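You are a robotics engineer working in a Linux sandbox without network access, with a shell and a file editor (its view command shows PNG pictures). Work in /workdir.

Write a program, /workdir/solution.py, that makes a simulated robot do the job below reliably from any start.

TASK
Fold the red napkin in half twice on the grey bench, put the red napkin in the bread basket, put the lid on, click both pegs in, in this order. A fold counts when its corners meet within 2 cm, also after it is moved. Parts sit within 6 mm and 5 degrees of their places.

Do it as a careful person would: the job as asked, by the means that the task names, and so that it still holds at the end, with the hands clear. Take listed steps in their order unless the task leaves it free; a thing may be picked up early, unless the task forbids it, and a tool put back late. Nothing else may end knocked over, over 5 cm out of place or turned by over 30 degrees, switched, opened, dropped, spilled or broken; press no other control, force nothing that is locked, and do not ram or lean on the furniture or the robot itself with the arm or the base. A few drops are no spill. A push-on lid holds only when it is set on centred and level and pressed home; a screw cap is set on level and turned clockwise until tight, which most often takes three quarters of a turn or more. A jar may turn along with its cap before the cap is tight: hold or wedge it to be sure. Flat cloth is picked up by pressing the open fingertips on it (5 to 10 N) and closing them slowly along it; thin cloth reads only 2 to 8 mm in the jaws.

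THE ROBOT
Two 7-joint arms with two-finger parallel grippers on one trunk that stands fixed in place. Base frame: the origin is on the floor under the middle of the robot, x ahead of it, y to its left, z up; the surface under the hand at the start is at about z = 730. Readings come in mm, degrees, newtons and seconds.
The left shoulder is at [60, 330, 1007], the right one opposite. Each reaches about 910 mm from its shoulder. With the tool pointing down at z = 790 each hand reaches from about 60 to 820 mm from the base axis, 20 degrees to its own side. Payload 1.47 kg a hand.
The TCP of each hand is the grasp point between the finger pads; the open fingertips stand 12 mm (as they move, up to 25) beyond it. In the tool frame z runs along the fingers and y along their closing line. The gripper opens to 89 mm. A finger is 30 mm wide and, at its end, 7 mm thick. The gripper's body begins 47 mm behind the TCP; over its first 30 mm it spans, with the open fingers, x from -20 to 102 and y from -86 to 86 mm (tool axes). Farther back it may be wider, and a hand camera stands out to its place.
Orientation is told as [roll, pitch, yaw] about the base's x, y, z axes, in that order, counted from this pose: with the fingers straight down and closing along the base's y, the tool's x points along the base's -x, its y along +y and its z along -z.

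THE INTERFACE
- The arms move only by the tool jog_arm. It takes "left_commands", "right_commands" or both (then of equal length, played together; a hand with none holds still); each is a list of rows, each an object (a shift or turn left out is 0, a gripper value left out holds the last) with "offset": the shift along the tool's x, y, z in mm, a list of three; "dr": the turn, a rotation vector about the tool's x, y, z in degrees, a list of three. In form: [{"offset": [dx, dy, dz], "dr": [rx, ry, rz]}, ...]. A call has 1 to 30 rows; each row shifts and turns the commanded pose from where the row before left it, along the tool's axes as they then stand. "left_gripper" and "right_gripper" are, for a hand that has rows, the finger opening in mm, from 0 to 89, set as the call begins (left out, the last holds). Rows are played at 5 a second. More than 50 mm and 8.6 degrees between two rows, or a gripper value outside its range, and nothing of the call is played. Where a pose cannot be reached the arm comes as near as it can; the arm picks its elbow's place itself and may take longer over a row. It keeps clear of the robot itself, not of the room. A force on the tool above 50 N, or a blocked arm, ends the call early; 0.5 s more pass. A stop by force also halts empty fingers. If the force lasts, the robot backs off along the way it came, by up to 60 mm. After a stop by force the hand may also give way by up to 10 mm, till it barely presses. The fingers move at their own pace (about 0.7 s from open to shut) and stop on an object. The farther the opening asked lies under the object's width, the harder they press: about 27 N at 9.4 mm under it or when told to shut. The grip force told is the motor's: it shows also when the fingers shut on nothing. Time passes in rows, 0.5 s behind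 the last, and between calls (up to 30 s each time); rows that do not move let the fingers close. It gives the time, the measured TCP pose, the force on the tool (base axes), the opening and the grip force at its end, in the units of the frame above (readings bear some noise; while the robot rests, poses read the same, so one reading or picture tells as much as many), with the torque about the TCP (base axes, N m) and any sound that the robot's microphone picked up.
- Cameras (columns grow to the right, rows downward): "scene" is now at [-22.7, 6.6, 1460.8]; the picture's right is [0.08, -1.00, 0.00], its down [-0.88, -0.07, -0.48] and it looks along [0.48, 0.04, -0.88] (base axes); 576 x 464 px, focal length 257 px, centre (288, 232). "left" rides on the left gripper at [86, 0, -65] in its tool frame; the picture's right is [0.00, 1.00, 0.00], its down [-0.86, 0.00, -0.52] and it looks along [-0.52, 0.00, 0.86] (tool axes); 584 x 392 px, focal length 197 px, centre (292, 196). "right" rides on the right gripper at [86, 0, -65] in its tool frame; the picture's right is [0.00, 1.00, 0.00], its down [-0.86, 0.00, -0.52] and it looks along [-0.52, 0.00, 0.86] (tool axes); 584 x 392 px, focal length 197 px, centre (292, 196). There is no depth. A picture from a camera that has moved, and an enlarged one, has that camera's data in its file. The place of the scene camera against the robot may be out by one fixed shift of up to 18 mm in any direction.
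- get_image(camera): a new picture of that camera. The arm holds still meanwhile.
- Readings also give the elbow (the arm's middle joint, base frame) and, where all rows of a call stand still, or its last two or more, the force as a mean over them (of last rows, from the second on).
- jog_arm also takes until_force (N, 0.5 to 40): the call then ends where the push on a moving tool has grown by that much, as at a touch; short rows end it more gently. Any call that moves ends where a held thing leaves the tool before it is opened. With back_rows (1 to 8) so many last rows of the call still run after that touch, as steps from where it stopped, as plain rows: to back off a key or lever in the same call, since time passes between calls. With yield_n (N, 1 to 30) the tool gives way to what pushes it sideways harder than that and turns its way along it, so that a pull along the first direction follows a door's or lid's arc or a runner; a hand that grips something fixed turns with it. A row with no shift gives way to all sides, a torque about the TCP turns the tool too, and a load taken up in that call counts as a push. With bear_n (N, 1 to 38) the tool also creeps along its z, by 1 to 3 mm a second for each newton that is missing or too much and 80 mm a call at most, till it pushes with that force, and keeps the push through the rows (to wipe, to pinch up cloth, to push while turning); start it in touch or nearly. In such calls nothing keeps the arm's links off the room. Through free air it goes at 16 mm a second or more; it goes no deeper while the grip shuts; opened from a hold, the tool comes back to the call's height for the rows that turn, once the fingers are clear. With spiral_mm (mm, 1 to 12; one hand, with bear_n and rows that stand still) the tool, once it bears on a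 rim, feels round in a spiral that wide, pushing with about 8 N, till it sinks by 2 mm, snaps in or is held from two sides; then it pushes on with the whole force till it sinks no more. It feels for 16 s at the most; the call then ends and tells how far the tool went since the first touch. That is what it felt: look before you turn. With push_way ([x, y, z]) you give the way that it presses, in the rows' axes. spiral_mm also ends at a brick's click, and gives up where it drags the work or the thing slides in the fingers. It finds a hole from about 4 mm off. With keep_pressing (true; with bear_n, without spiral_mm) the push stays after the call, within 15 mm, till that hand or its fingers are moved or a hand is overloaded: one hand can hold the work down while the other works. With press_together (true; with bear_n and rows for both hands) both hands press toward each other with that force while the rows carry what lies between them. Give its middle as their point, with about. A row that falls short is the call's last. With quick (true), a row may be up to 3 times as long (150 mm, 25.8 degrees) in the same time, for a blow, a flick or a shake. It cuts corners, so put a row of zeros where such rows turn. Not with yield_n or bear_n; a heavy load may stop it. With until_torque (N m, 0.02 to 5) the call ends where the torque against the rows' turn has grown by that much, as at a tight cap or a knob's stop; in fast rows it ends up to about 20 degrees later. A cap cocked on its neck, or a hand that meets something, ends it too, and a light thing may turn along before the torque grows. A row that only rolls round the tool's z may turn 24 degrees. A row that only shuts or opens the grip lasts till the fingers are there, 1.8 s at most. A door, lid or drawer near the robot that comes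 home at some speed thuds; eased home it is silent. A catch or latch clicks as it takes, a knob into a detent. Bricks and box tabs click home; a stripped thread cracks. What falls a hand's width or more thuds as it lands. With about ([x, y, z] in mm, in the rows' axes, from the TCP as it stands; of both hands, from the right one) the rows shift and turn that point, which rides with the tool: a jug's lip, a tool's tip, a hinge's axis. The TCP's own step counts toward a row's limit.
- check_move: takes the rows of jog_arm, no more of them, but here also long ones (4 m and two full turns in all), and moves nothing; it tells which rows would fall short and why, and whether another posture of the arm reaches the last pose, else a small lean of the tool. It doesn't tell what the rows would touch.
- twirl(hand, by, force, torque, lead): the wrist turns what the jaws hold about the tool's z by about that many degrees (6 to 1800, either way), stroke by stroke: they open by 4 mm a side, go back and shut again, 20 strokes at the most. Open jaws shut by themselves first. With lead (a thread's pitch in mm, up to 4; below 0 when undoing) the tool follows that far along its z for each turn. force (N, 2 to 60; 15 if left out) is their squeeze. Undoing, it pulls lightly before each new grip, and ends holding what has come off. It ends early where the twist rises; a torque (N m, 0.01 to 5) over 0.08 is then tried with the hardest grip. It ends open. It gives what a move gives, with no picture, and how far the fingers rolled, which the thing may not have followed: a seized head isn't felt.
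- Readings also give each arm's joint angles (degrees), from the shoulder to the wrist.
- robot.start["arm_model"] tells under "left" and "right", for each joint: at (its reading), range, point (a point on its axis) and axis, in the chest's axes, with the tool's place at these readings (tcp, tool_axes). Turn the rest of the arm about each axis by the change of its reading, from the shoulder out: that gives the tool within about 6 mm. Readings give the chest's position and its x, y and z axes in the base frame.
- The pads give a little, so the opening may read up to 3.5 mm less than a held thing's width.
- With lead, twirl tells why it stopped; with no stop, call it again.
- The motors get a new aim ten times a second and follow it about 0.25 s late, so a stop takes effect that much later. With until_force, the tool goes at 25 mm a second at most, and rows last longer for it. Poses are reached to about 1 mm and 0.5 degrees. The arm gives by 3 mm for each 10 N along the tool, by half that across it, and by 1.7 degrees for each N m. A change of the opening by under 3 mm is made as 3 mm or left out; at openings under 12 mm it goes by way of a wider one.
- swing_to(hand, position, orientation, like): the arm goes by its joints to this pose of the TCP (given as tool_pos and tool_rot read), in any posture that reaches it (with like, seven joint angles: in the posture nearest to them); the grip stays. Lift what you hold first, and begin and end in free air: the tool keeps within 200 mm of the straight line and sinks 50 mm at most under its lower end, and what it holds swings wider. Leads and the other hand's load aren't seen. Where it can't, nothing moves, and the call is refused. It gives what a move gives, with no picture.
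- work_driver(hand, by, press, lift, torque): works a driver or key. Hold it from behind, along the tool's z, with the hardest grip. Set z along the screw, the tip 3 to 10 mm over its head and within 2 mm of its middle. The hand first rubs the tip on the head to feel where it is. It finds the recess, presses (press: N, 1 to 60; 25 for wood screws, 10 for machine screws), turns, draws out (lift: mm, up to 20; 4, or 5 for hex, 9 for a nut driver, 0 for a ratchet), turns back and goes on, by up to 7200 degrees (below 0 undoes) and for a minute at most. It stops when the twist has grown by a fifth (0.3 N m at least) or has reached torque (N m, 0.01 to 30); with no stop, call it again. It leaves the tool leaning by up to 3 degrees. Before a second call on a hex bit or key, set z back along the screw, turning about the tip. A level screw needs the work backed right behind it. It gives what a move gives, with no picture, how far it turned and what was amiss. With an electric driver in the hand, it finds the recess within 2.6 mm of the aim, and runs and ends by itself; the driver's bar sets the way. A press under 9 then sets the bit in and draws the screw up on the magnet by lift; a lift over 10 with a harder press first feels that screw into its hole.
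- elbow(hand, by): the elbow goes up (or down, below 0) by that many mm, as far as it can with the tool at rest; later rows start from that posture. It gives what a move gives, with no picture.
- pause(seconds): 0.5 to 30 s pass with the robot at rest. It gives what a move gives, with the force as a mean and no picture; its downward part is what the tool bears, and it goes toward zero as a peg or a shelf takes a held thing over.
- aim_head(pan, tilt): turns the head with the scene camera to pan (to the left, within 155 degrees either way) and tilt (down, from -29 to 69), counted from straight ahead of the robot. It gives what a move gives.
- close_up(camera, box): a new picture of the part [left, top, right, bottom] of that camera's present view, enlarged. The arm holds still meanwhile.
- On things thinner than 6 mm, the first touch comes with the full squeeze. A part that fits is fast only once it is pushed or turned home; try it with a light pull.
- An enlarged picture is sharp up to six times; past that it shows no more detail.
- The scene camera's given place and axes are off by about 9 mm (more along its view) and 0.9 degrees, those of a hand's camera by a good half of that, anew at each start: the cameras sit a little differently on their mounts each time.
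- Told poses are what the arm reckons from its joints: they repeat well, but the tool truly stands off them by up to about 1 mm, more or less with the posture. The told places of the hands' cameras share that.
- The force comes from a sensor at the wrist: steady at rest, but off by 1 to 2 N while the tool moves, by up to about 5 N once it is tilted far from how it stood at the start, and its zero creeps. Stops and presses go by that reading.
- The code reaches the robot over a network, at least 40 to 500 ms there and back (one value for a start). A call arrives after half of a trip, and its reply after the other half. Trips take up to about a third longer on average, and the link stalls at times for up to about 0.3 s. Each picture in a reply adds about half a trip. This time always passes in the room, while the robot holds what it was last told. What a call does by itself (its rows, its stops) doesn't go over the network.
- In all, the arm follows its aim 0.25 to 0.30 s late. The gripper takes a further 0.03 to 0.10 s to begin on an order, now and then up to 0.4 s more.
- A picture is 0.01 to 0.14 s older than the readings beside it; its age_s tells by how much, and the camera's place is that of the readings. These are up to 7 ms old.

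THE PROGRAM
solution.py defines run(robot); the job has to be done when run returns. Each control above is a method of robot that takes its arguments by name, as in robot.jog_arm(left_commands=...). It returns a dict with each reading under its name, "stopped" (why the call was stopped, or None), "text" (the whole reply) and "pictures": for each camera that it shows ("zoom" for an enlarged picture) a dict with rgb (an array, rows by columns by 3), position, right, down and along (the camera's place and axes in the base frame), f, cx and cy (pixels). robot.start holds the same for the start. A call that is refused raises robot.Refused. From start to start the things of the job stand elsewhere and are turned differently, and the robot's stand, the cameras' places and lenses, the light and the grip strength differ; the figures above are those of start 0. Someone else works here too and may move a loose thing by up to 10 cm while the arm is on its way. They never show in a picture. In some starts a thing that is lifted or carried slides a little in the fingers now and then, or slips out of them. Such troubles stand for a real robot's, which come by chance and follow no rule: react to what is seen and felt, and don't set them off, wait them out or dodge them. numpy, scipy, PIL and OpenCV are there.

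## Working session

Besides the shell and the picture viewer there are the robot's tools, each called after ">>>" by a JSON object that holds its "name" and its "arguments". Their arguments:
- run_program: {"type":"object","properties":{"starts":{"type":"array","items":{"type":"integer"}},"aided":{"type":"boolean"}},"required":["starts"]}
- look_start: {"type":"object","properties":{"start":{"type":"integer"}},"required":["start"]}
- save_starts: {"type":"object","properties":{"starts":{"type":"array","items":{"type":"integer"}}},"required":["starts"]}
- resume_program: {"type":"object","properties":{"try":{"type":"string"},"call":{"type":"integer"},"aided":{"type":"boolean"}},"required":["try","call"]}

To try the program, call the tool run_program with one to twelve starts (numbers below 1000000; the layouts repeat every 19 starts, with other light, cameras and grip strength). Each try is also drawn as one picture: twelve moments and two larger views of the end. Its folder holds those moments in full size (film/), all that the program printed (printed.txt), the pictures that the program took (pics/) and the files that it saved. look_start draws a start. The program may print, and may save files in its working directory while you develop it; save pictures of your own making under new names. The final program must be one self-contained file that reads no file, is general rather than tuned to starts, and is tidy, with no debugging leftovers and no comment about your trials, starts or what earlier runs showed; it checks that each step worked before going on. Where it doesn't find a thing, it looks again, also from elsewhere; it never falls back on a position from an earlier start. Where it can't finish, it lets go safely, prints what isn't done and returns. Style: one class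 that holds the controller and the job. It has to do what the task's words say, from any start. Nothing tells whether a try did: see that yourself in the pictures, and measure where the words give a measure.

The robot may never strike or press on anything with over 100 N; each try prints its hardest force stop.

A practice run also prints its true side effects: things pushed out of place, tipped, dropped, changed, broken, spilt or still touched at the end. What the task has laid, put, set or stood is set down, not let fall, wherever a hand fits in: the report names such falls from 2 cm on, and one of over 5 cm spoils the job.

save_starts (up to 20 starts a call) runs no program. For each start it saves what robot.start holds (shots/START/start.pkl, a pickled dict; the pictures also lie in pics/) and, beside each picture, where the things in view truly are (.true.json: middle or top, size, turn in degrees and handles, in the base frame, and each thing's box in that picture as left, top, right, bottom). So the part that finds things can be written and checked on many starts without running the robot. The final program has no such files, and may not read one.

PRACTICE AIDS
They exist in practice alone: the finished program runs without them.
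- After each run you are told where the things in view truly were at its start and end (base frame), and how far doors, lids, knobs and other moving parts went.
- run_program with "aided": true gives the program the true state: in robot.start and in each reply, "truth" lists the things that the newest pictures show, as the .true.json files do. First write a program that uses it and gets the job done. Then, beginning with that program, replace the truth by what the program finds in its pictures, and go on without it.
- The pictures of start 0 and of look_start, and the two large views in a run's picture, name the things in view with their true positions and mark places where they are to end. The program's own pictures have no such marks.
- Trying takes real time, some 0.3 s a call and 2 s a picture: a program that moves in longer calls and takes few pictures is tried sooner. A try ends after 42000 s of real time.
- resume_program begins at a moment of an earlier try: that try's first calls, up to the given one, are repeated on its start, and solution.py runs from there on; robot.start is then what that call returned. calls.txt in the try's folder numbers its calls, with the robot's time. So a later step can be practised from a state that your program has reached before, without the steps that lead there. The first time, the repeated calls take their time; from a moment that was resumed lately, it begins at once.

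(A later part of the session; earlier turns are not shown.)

>>> {"name": "run_program", "arguments": {"starts": [1012,1013,1014,1015,1016,1017,1018,1019,1020,1021,1022,1023]}}

```text
start 1012: the program ran to its end; ended at 885 s after 413 calls; force stops 0; side effects: none; picture: runs/133_start1012/film.png
truly, at the start (base frame, mm): red napkin middle [521.0, -2.0, 752.0], its own corners [[640.0, 37.0, 731.0], [553.0, -67.0, 731.0], [514.0, -139.0, 731.0], [433.0, 129.0, 731.0]], 32% lying open; grey bench top [625.0, -10.0, 730.0], turned -90.0 degrees; bread basket top [653.0, -404.0, 734.0], turned -131.0 degrees; bread basket middle [653.0, -404.0, 757.0], turned -131.0 degrees; woven basket lid middle [503.0, 380.0, 757.0], turned -88.0 degrees; red lid peg middle [751.0, 239.0, 740.0], turned -43.0 degrees; red lid peg middle [724.0, 111.0, 740.0], turned -176.0 degrees
truly, at the end (base frame, mm): red napkin middle [653.0, -412.0, 737.0], its own corners [[542.0, -412.0, 735.0], [551.0, -407.0, 741.0], [536.0, -409.0, 743.0], [538.0, -408.0, 735.0]], 26% lying open; grey bench top [625.0, -10.0, 730.0], turned -90.0 degrees; bread basket middle [652.0, -414.0, 757.0], turned -136.0 degrees; woven basket lid middle [652.0, -414.0, 792.0], turned -136.0 degrees; red lid peg middle [752.0, -518.0, 775.0], turned -144.0 degrees; red lid peg middle [551.0, -310.0, 774.0], turned 21.0 degrees
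truly, parts that move: second right window handle turns from 0 (shut) to 90 (open) degrees: 0 at the start, 0 to 0 on the way, 0 at the end; second left window handle turns from 0 (shut) to 90 (open) degrees: 0 at the start, 0 to 0 on the way, 0 at the end
Trying again: the lid does not sink onto the basket
The job is done.

start 1013: the program ran to its end; ended at 2014 s after 768 calls; force stops 0; side effects: none; picture: runs/133_start1013/film.png
truly, at the start (base frame, mm): red napkin middle [458.0, 160.0, 755.0], its own corners [[562.0, 191.0, 732.0], [476.0, 106.0, 730.0], [470.0, 123.0, 753.0], [383.0, 271.0, 731.0]], 27% lying open; grey bench top [475.0, 140.0, 730.0], turned -90.0 degrees; bread basket top [446.0, -278.0, 734.0], turned 143.0 degrees; bread basket middle [446.0, -278.0, 757.0], turned 143.0 degrees; woven basket lid middle [339.0, 449.0, 757.0], turned 6.0 degrees; red lid peg middle [582.0, 475.0, 740.0], turned 138.0 degrees; red lid peg middle [682.0, 176.0, 740.0], turned -163.0 degrees
truly, at the end (base frame, mm): red napkin middle [484.0, 65.0, 737.0], its own corners [[370.0, -73.0, 731.0], [308.0, 209.0, 731.0], [583.0, 226.0, 733.0], [586.0, -45.0, 731.0]], 70% lying open; grey bench top [475.0, 140.0, 730.0], turned -90.0 degrees; bread basket top [446.0, -278.0, 734.0], turned 143.0 degrees; bread basket middle [446.0, -278.0, 757.0], turned 143.0 degrees; woven basket lid middle [339.0, 449.0, 757.0], turned 6.0 degrees; red lid peg middle [582.0, 475.0, 740.0], turned 138.0 degrees; red lid peg middle [593.0, 342.0, 740.0], turned -70.0 degrees
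Trying again: the peg was missed
Trying again: something slipped out of a hand
Trying again: the ridge in the napkin was missed
Trying again: something slipped out of a hand
Trying again: the ridge in the napkin was missed
Not done: fold the napkin twice and put it in the basket; put the lid on; click the first peg in; click the second peg in

start 1014: the program ran to its end; ended at 564 s after 229 calls; force stops 1, the hardest at 50 N; side effects: none; picture: runs/133_start1014/film.png
truly, at the start (base frame, mm): red napkin middle [433.0, 115.0, 750.0], its own corners [[538.0, 172.0, 735.0], [468.0, 65.0, 731.0], [461.0, 59.0, 758.0], [303.0, 229.0, 731.0]], 31% lying open; grey bench top [525.0, 140.0, 730.0], turned -90.0 degrees; bread basket top [569.0, -302.0, 734.0], turned -31.0 degrees; bread basket middle [569.0, -302.0, 757.0], turned -31.0 degrees; woven basket lid middle [417.0, 485.0, 757.0], turned 6.0 degrees; red lid peg middle [606.0, 457.0, 740.0], turned 66.0 degrees; red lid peg middle [790.0, 425.0, 740.0], turned -79.0 degrees
truly, at the end (base frame, mm): red napkin middle [574.0, -299.0, 737.0], its own corners [[458.0, -318.0, 735.0], [462.0, -314.0, 735.0], [464.0, -324.0, 735.0], [460.0, -320.0, 739.0]], 26% lying open; grey bench top [525.0, 140.0, 730.0], turned -90.0 degrees; bread basket middle [569.0, -302.0, 757.0], turned -31.0 degrees; woven basket lid middle [570.0, -301.0, 792.0], turned -31.0 degrees; red lid peg middle [494.0, -426.0, 774.0], turned 84.0 degrees; red lid peg middle [645.0, -178.0, 775.0], turned -19.0 degrees
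Trying again: the peg was missed
The job is done.

start 1015: the program ran to its end; ended at 1195 s after 556 calls; force stops 0; side effects: none; picture: runs/133_start1015/film.png
truly, at the start (base frame, mm): red napkin middle [694.0, -37.0, 753.0], its own corners [[778.0, 8.0, 731.0], [728.0, -110.0, 731.0], [712.0, -175.0, 731.0], [622.0, 50.0, 731.0]], 30% lying open; grey bench top [725.0, -60.0, 730.0], turned -90.0 degrees; bread basket top [651.0, -429.0, 734.0], turned -115.0 degrees; bread basket middle [651.0, -429.0, 757.0], turned -115.0 degrees; woven basket lid middle [683.0, 369.0, 757.0], turned 31.0 degrees; red lid peg middle [723.0, 25.0, 740.0], turned -171.0 degrees; red lid peg middle [647.0, 99.0, 740.0], turned 36.0 degrees
truly, at the end (base frame, mm): red napkin middle [641.0, -430.0, 737.0], its own corners [[597.0, -322.0, 735.0], [600.0, -330.0, 738.0], [595.0, -327.0, 735.0], [598.0, -324.0, 735.0]], 26% lying open; grey bench top [725.0, -60.0, 730.0], turned -90.0 degrees; bread basket middle [650.0, -429.0, 757.0], turned -115.0 degrees; woven basket lid middle [650.0, -429.0, 792.0], turned 65.0 degrees; red lid peg middle [781.0, -491.0, 777.0], turned -127.0 degrees; red lid peg middle [519.0, -367.0, 775.0], turned -52.0 degrees
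truly, parts that move: second right window handle turns from 0 (shut) to 90 (open) degrees: 0 at the start, 0 to 0 on the way, 0 at the end; second left window handle turns from 0 (shut) to 90 (open) degrees: 0 at the start, 0 to 0 on the way, 0 at the end
Trying again: the ridge in the napkin was missed
The job is done.

start 1016: the program ran to its end; ended at 534 s after 244 calls; force stops 0; side effects: none; picture: runs/133_start1016/film.png
truly, at the start (base frame, mm): red napkin middle [446.0, 128.0, 751.0], its own corners [[553.0, 189.0, 738.0], [494.0, 74.0, 731.0], [506.0, 88.0, 750.0], [309.0, 194.0, 731.0]], 28% lying open; grey bench top [475.0, 140.0, 730.0], turned -90.0 degrees; bread basket top [379.0, -209.0, 734.0], turned -9.0 degrees; bread basket middle [379.0, -209.0, 757.0], turned -9.0 degrees; woven basket lid middle [397.0, 599.0, 757.0], turned -107.0 degrees; red lid peg middle [365.0, 351.0, 740.0], turned 22.0 degrees; red lid peg middle [260.0, 217.0, 740.0], turned 82.0 degrees
truly, at the end (base frame, mm): red napkin middle [377.0, -212.0, 737.0], its own corners [[307.0, -125.0, 735.0], [309.0, -122.0, 742.0], [308.0, -121.0, 741.0], [314.0, -120.0, 735.0]], 26% lying open; grey bench top [475.0, 140.0, 730.0], turned -90.0 degrees; bread basket middle [379.0, -209.0, 757.0], turned -9.0 degrees; woven basket lid middle [379.0, -209.0, 792.0], turned 171.0 degrees; red lid peg middle [401.0, -66.0, 774.0], turned 18.0 degrees; red lid peg middle [356.0, -353.0, 774.0], turned -31.0 degrees
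Trying again: the peg was missed
The job is done.

start 1017: the program ran to its end; ended at 555 s after 264 calls; force stops 0; side effects: none; picture: runs/133_start1017/film.png
truly, at the start (base frame, mm): red napkin middle [500.0, -1.0, 751.0], its own corners [[588.0, 59.0, 731.0], [526.0, -45.0, 731.0], [488.0, -45.0, 767.0], [422.0, 116.0, 731.0]], 28% lying open; grey bench top [525.0, 40.0, 730.0], turned -90.0 degrees; bread basket top [584.0, -372.0, 734.0], turned -115.0 degrees; bread basket middle [584.0, -372.0, 757.0], turned -115.0 degrees; woven basket lid middle [422.0, 401.0, 757.0], turned -99.0 degrees; red lid peg middle [373.0, 209.0, 740.0], turned 10.0 degrees; red lid peg middle [665.0, 147.0, 740.0], turned 152.0 degrees
truly, at the end (base frame, mm): red napkin middle [576.0, -378.0, 737.0], its own corners [[526.0, -275.0, 735.0], [534.0, -274.0, 738.0], [529.0, -272.0, 739.0], [529.0, -273.0, 742.0]], 26% lying open; grey bench top [525.0, 40.0, 730.0], turned -90.0 degrees; bread basket middle [584.0, -371.0, 757.0], turned -114.0 degrees; woven basket lid middle [584.0, -372.0, 792.0], turned -114.0 degrees; red lid peg middle [717.0, -431.0, 776.0], turned 83.0 degrees; red lid peg middle [452.0, -312.0, 775.0], turned 33.0 degrees
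The job is done.

start 1018: the program ran to its end; ended at 563 s after 250 calls; force stops 0; side effects: none; picture: runs/133_start1018/film.png
truly, at the start (base frame, mm): red napkin middle [569.0, 9.0, 754.0], its own corners [[657.0, 98.0, 736.0], [614.0, -18.0, 731.0], [642.0, -4.0, 777.0], [515.0, 84.0, 731.0]], 22% lying open; grey bench top [625.0, -10.0, 730.0], turned -90.0 degrees; bread basket top [631.0, -361.0, 734.0], turned 3.0 degrees; bread basket middle [631.0, -361.0, 757.0], turned 3.0 degrees; woven basket lid middle [511.0, 324.0, 757.0], turned -88.0 degrees; red lid peg middle [732.0, 328.0, 740.0], turned 2.0 degrees; red lid peg middle [820.0, 224.0, 740.0], turned 75.0 degrees
truly, at the end (base frame, mm): red napkin middle [625.0, -368.0, 737.0], its own corners [[535.0, -298.0, 735.0], [541.0, -290.0, 735.0], [537.0, -290.0, 735.0], [546.0, -297.0, 744.0]], 26% lying open; grey bench top [625.0, -10.0, 730.0], turned -90.0 degrees; bread basket middle [631.0, -362.0, 757.0], turned 3.0 degrees; woven basket lid middle [630.0, -362.0, 792.0], turned -177.0 degrees; red lid peg middle [624.0, -217.0, 774.0], turned 15.0 degrees; red lid peg middle [638.0, -506.0, 775.0], turned -160.0 degrees
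The job is done.

start 1019: the program ran to its end; ended at 1278 s after 511 calls; force stops 2, the hardest at 50 N; side effects: none; picture: runs/133_start1019/film.png
truly, at the start (base frame, mm): red napkin middle [487.0, 25.0, 752.0], its own corners [[596.0, 49.0, 731.0], [514.0, -28.0, 731.0], [513.0, -47.0, 752.0], [441.0, 119.0, 731.0]], 25% lying open; grey bench top [525.0, 40.0, 730.0], turned -90.0 degrees; bread basket top [549.0, -293.0, 734.0], turned -135.0 degrees; bread basket middle [549.0, -293.0, 757.0], turned -135.0 degrees; woven basket lid middle [550.0, 480.0, 757.0], turned -76.0 degrees; red lid peg middle [314.0, 85.0, 740.0], turned -36.0 degrees; red lid peg middle [293.0, 251.0, 740.0], turned 140.0 degrees
truly, at the end (base frame, mm): red napkin middle [563.0, -307.0, 737.0], its own corners [[447.0, -303.0, 737.0], [452.0, -306.0, 740.0], [448.0, -312.0, 735.0], [448.0, -306.0, 737.0]], 27% lying open; grey bench top [525.0, 40.0, 730.0], turned -90.0 degrees; bread basket middle [549.0, -295.0, 757.0], turned -134.0 degrees; woven basket lid middle [549.0, -295.0, 792.0], turned -134.0 degrees; red lid peg middle [446.0, -194.0, 774.0], turned 91.0 degrees; red lid peg middle [653.0, -397.0, 776.0], turned -125.0 degrees
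truly, parts that move: second right window handle turns from 0 (shut) to 90 (open) degrees: 0 at the start, 0 to 0 on the way, 0 at the end; second left window handle turns from 0 (shut) to 90 (open) degrees: 0 at the start, 0 to 0 on the way, 0 at the end
Trying again: something slipped out of a hand
The job is done.

start 1020: the program ran to its end; ended at 1630 s after 812 calls; force stops 0; side effects: bread peg0 is still touched; picture: runs/133_start1020/film.png
truly, at the start (base frame, mm): red napkin middle [426.0, 38.0, 750.0], its own corners [[520.0, 85.0, 731.0], [451.0, -18.0, 731.0], [446.0, -89.0, 735.0], [336.0, 157.0, 731.0]], 30% lying open; grey bench top [475.0, 40.0, 730.0], turned -90.0 degrees; bread basket top [407.0, -263.0, 734.0], turned -86.0 degrees; bread basket middle [407.0, -263.0, 757.0], turned -86.0 degrees; woven basket lid middle [395.0, 505.0, 757.0], turned 59.0 degrees; red lid peg middle [395.0, 155.0, 740.0], turned -43.0 degrees; red lid peg middle [582.0, 99.0, 740.0], turned -16.0 degrees
truly, at the end (base frame, mm): red napkin middle [400.0, -282.0, 736.0], its own corners [[309.0, -211.0, 735.0], [315.0, -212.0, 738.0], [316.0, -205.0, 738.0], [314.0, -205.0, 735.0]], 26% lying open; grey bench top [475.0, 40.0, 730.0], turned -90.0 degrees; bread basket middle [384.0, -267.0, 757.0], turned -82.0 degrees; woven basket lid middle [384.0, -267.0, 792.0], turned 98.0 degrees; red lid peg middle [143.0, -374.0, 750.0], turned 128.0 degrees; red lid peg middle [240.0, -286.0, 774.0], turned 174.0 degrees
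Trying again: the peg was missed
Trying again: the peg does not click in
Trying again: no loose peg is seen
Trying again: no loose peg is seen
Trying again: no loose peg is seen
Trying again: no loose peg is seen
Trying again: no loose peg is seen
Trying again: no loose peg is seen
Trying again: no loose peg is seen
Trying again: no loose peg is seen
Trying again: no loose peg is seen
Trying again: no loose peg is seen
Trying again: no loose peg is seen
Trying again: no loose peg is seen
Trying again: no loose peg is seen
Trying again: no loose peg is seen
Not done: click the second peg in

start 1021: the program ran to its end; ended at 1036 s after 515 calls; force stops 0; side effects: none; picture: runs/133_start1021/film.png
truly, at the start (base frame, mm): red napkin middle [426.0, -62.0, 750.0], its own corners [[520.0, -15.0, 731.0], [451.0, -118.0, 731.0], [446.0, -189.0, 735.0], [336.0, 57.0, 731.0]], 30% lying open; grey bench top [475.0, -60.0, 730.0], turned -90.0 degrees; bread basket top [364.0, -414.0, 734.0], turned 17.0 degrees; bread basket middle [364.0, -414.0, 757.0], turned 17.0 degrees; woven basket lid middle [349.0, 252.0, 757.0], turned -103.0 degrees; red lid peg middle [543.0, -142.0, 740.0], turned 35.0 degrees; red lid peg middle [614.0, 323.0, 740.0], turned 94.0 degrees
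truly, at the end (base frame, mm): red napkin middle [371.0, -420.0, 737.0], its own corners [[275.0, -357.0, 735.0], [282.0, -355.0, 735.0], [274.0, -361.0, 735.0], [275.0, -354.0, 736.0]], 26% lying open; grey bench top [475.0, -60.0, 730.0], turned -90.0 degrees; bread basket middle [367.0, -414.0, 757.0], turned 16.0 degrees; woven basket lid middle [366.0, -415.0, 792.0], turned -164.0 degrees; red lid peg middle [327.0, -275.0, 774.0], turned 1.0 degrees; red lid peg middle [407.0, -554.0, 774.0], turned 136.0 degrees
Trying again: the hole for the peg is not seen
Trying again: the hole for the peg is not seen
Trying again: the hole for the peg is not seen
Trying again: the hole for the peg is not seen
Trying again: the hole for the peg is not seen
Trying again: the hole for the peg is not seen
Trying again: the hole for the peg is not seen
Trying again: the hole for the peg is not seen
Trying again: the hole for the peg is not seen
Trying again: the hole for the peg is not seen
Trying again: the hole for the peg is not seen
Trying again: the hole for the peg is not seen
Trying again: the hole for the peg is not seen
The job is done.

start 1022: the program ran to its end; ended at 586 s after 280 calls; force stops 0; side effects: none; picture: runs/133_start1022/film.png
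truly, at the start (base frame, mm): red napkin middle [594.0, -50.0, 749.0], its own corners [[688.0, 17.0, 731.0], [627.0, -85.0, 731.0], [610.0, -103.0, 753.0], [505.0, 56.0, 731.0]], 29% lying open; grey bench top [575.0, -10.0, 730.0], turned -90.0 degrees; bread basket top [623.0, -369.0, 734.0], turned 26.0 degrees; bread basket middle [623.0, -369.0, 757.0], turned 26.0 degrees; woven basket lid middle [492.0, 342.0, 757.0], turned 106.0 degrees; red lid peg middle [666.0, 81.0, 740.0], turned -154.0 degrees; red lid peg middle [772.0, 119.0, 740.0], turned 12.0 degrees
truly, at the end (base frame, mm): red napkin middle [618.0, -366.0, 737.0], its own corners [[516.0, -332.0, 735.0], [512.0, -327.0, 736.0], [511.0, -328.0, 736.0], [510.0, -327.0, 735.0]], 26% lying open; grey bench top [575.0, -10.0, 730.0], turned -90.0 degrees; bread basket middle [622.0, -369.0, 757.0], turned 26.0 degrees; woven basket lid middle [622.0, -368.0, 792.0], turned 26.0 degrees; red lid peg middle [559.0, -238.0, 775.0], turned 17.0 degrees; red lid peg middle [686.0, -499.0, 774.0], turned -81.0 degrees
truly, parts that move: second right window handle turns from 0 (shut) to 90 (open) degrees: 0 at the start, 0 to 0 on the way, 0 at the end; second left window handle turns from 0 (shut) to 90 (open) degrees: 0 at the start, 0 to 0 on the way, 0 at the end
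Trying again: the napkin was not caught
Trying again: the peg was missed
The job is done.

start 1023: the program ran to its end; ended at 1149 s after 489 calls; force stops 0; side effects: none; picture: runs/133_start1023/film.png
truly, at the start (base frame, mm): red napkin middle [526.0, -12.0, 750.0], its own corners [[620.0, 35.0, 731.0], [551.0, -68.0, 731.0], [546.0, -139.0, 735.0], [436.0, 107.0, 731.0]], 30% lying open; grey bench top [575.0, -10.0, 730.0], turned -90.0 degrees; bread basket top [500.0, -342.0, 734.0], turned 170.0 degrees; bread basket middle [500.0, -342.0, 757.0], turned 170.0 degrees; woven basket lid middle [471.0, 366.0, 757.0], turned -93.0 degrees; red lid peg middle [775.0, 201.0, 740.0], turned -22.0 degrees; red lid peg middle [703.0, -76.0, 740.0], turned -146.0 degrees
truly, at the end (base frame, mm): red napkin middle [496.0, -349.0, 737.0], its own corners [[429.0, -256.0, 740.0], [431.0, -256.0, 747.0], [425.0, -258.0, 735.0], [432.0, -255.0, 735.0]], 26% lying open; grey bench top [575.0, -10.0, 730.0], turned -90.0 degrees; bread basket middle [499.0, -345.0, 757.0], turned 170.0 degrees; woven basket lid middle [499.0, -345.0, 792.0], turned -11.0 degrees; red lid peg middle [473.0, -488.0, 774.0], turned 168.0 degrees; red lid peg middle [525.0, -202.0, 774.0], turned -120.0 degrees
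Trying again: the peg was missed
Trying again: the napkin was not caught
The job is done.
```

```bash
cd /workdir; cat src/*.py | cmp - solution.py && echo same; ls runs/133_start1020 runs/133_start1020/film | head -30; tail -3 runs/133_start1020/calls.txt | cut -c1-300; wc -l runs/133_start10{13,20,21}/calls.txt; for d in runs/133*; do echo ${d##*start} $(ls -l --time-style=+%H:%M $d/film.png | awk '{print $6}'); done | tr '\n' ';'
```

```text
same
runs/133_start1020:
calls.txt
film
film.png
pics
printed.txt
solution.py

runs/133_start1020/film:
00_0s.png
01_45s.png
02_108s.png
03_164s.png
04_273s.png
05_379s.png
06_599s.png
07_820s.png
08_1011s.png
09_1184s.png
10_1464s.png
11_1630s.png
810 1627.1 s jog_arm
811 1628.5 s jog_arm
812 1630.3 s jog_arm
  768 runs/133_start1013/calls.txt
  812 runs/133_start1020/calls.txt
  515 runs/133_start1021/calls.txt
 2095 total
1012 00:00;1013 00:00;1014 00:00;1015 00:00;1016 00:00;1017 00:00;1018 00:00;1019 00:00;1020 00:00;1021 00:00;1022 00:00;1023 00:00;
```

View /workdir/runs/133_start1020/film.png

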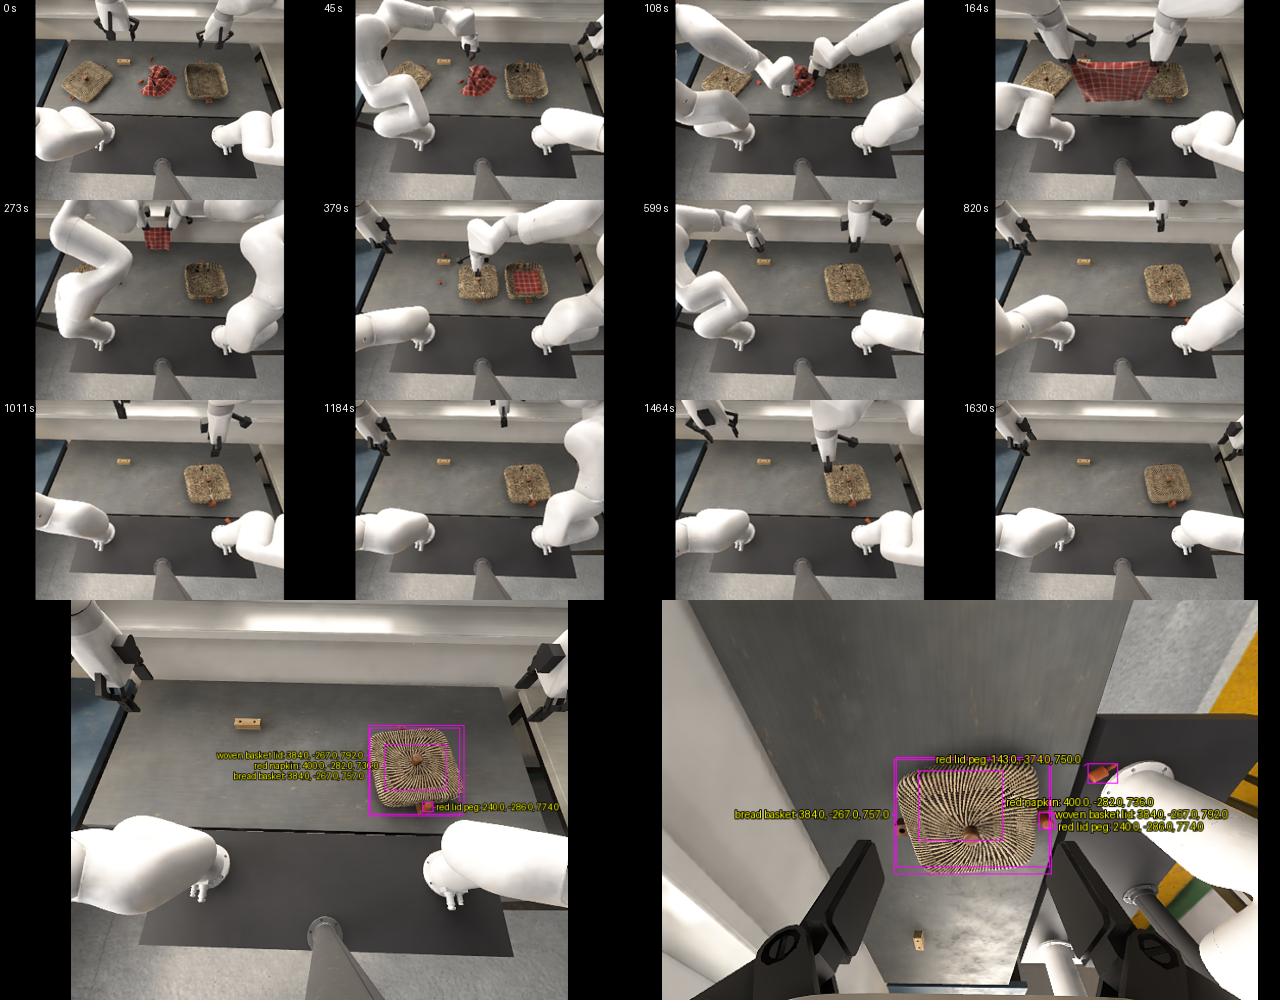

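```bash
cd /workdir && cat src/*.py | cmp - solution.py && echo "same as tested build" && python3 -m py_compile solution.py && echo "compiles" && ls -l --time-style=full-iso solution.py && grep -n "^class \|^def run" solution.py && (grep -n "open(\|pickle\|imwrite\|np\.load\|np\.save\|truth" solution.py || echo "no file access or truth use")
```

```text
same as tested build
compiles
-rw-r--r-- 1 agent agent 108905 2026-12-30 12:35:18.405343228 +0000 solution.py
699:class Job:
1975:def run(robot):
no file access or truth use
```

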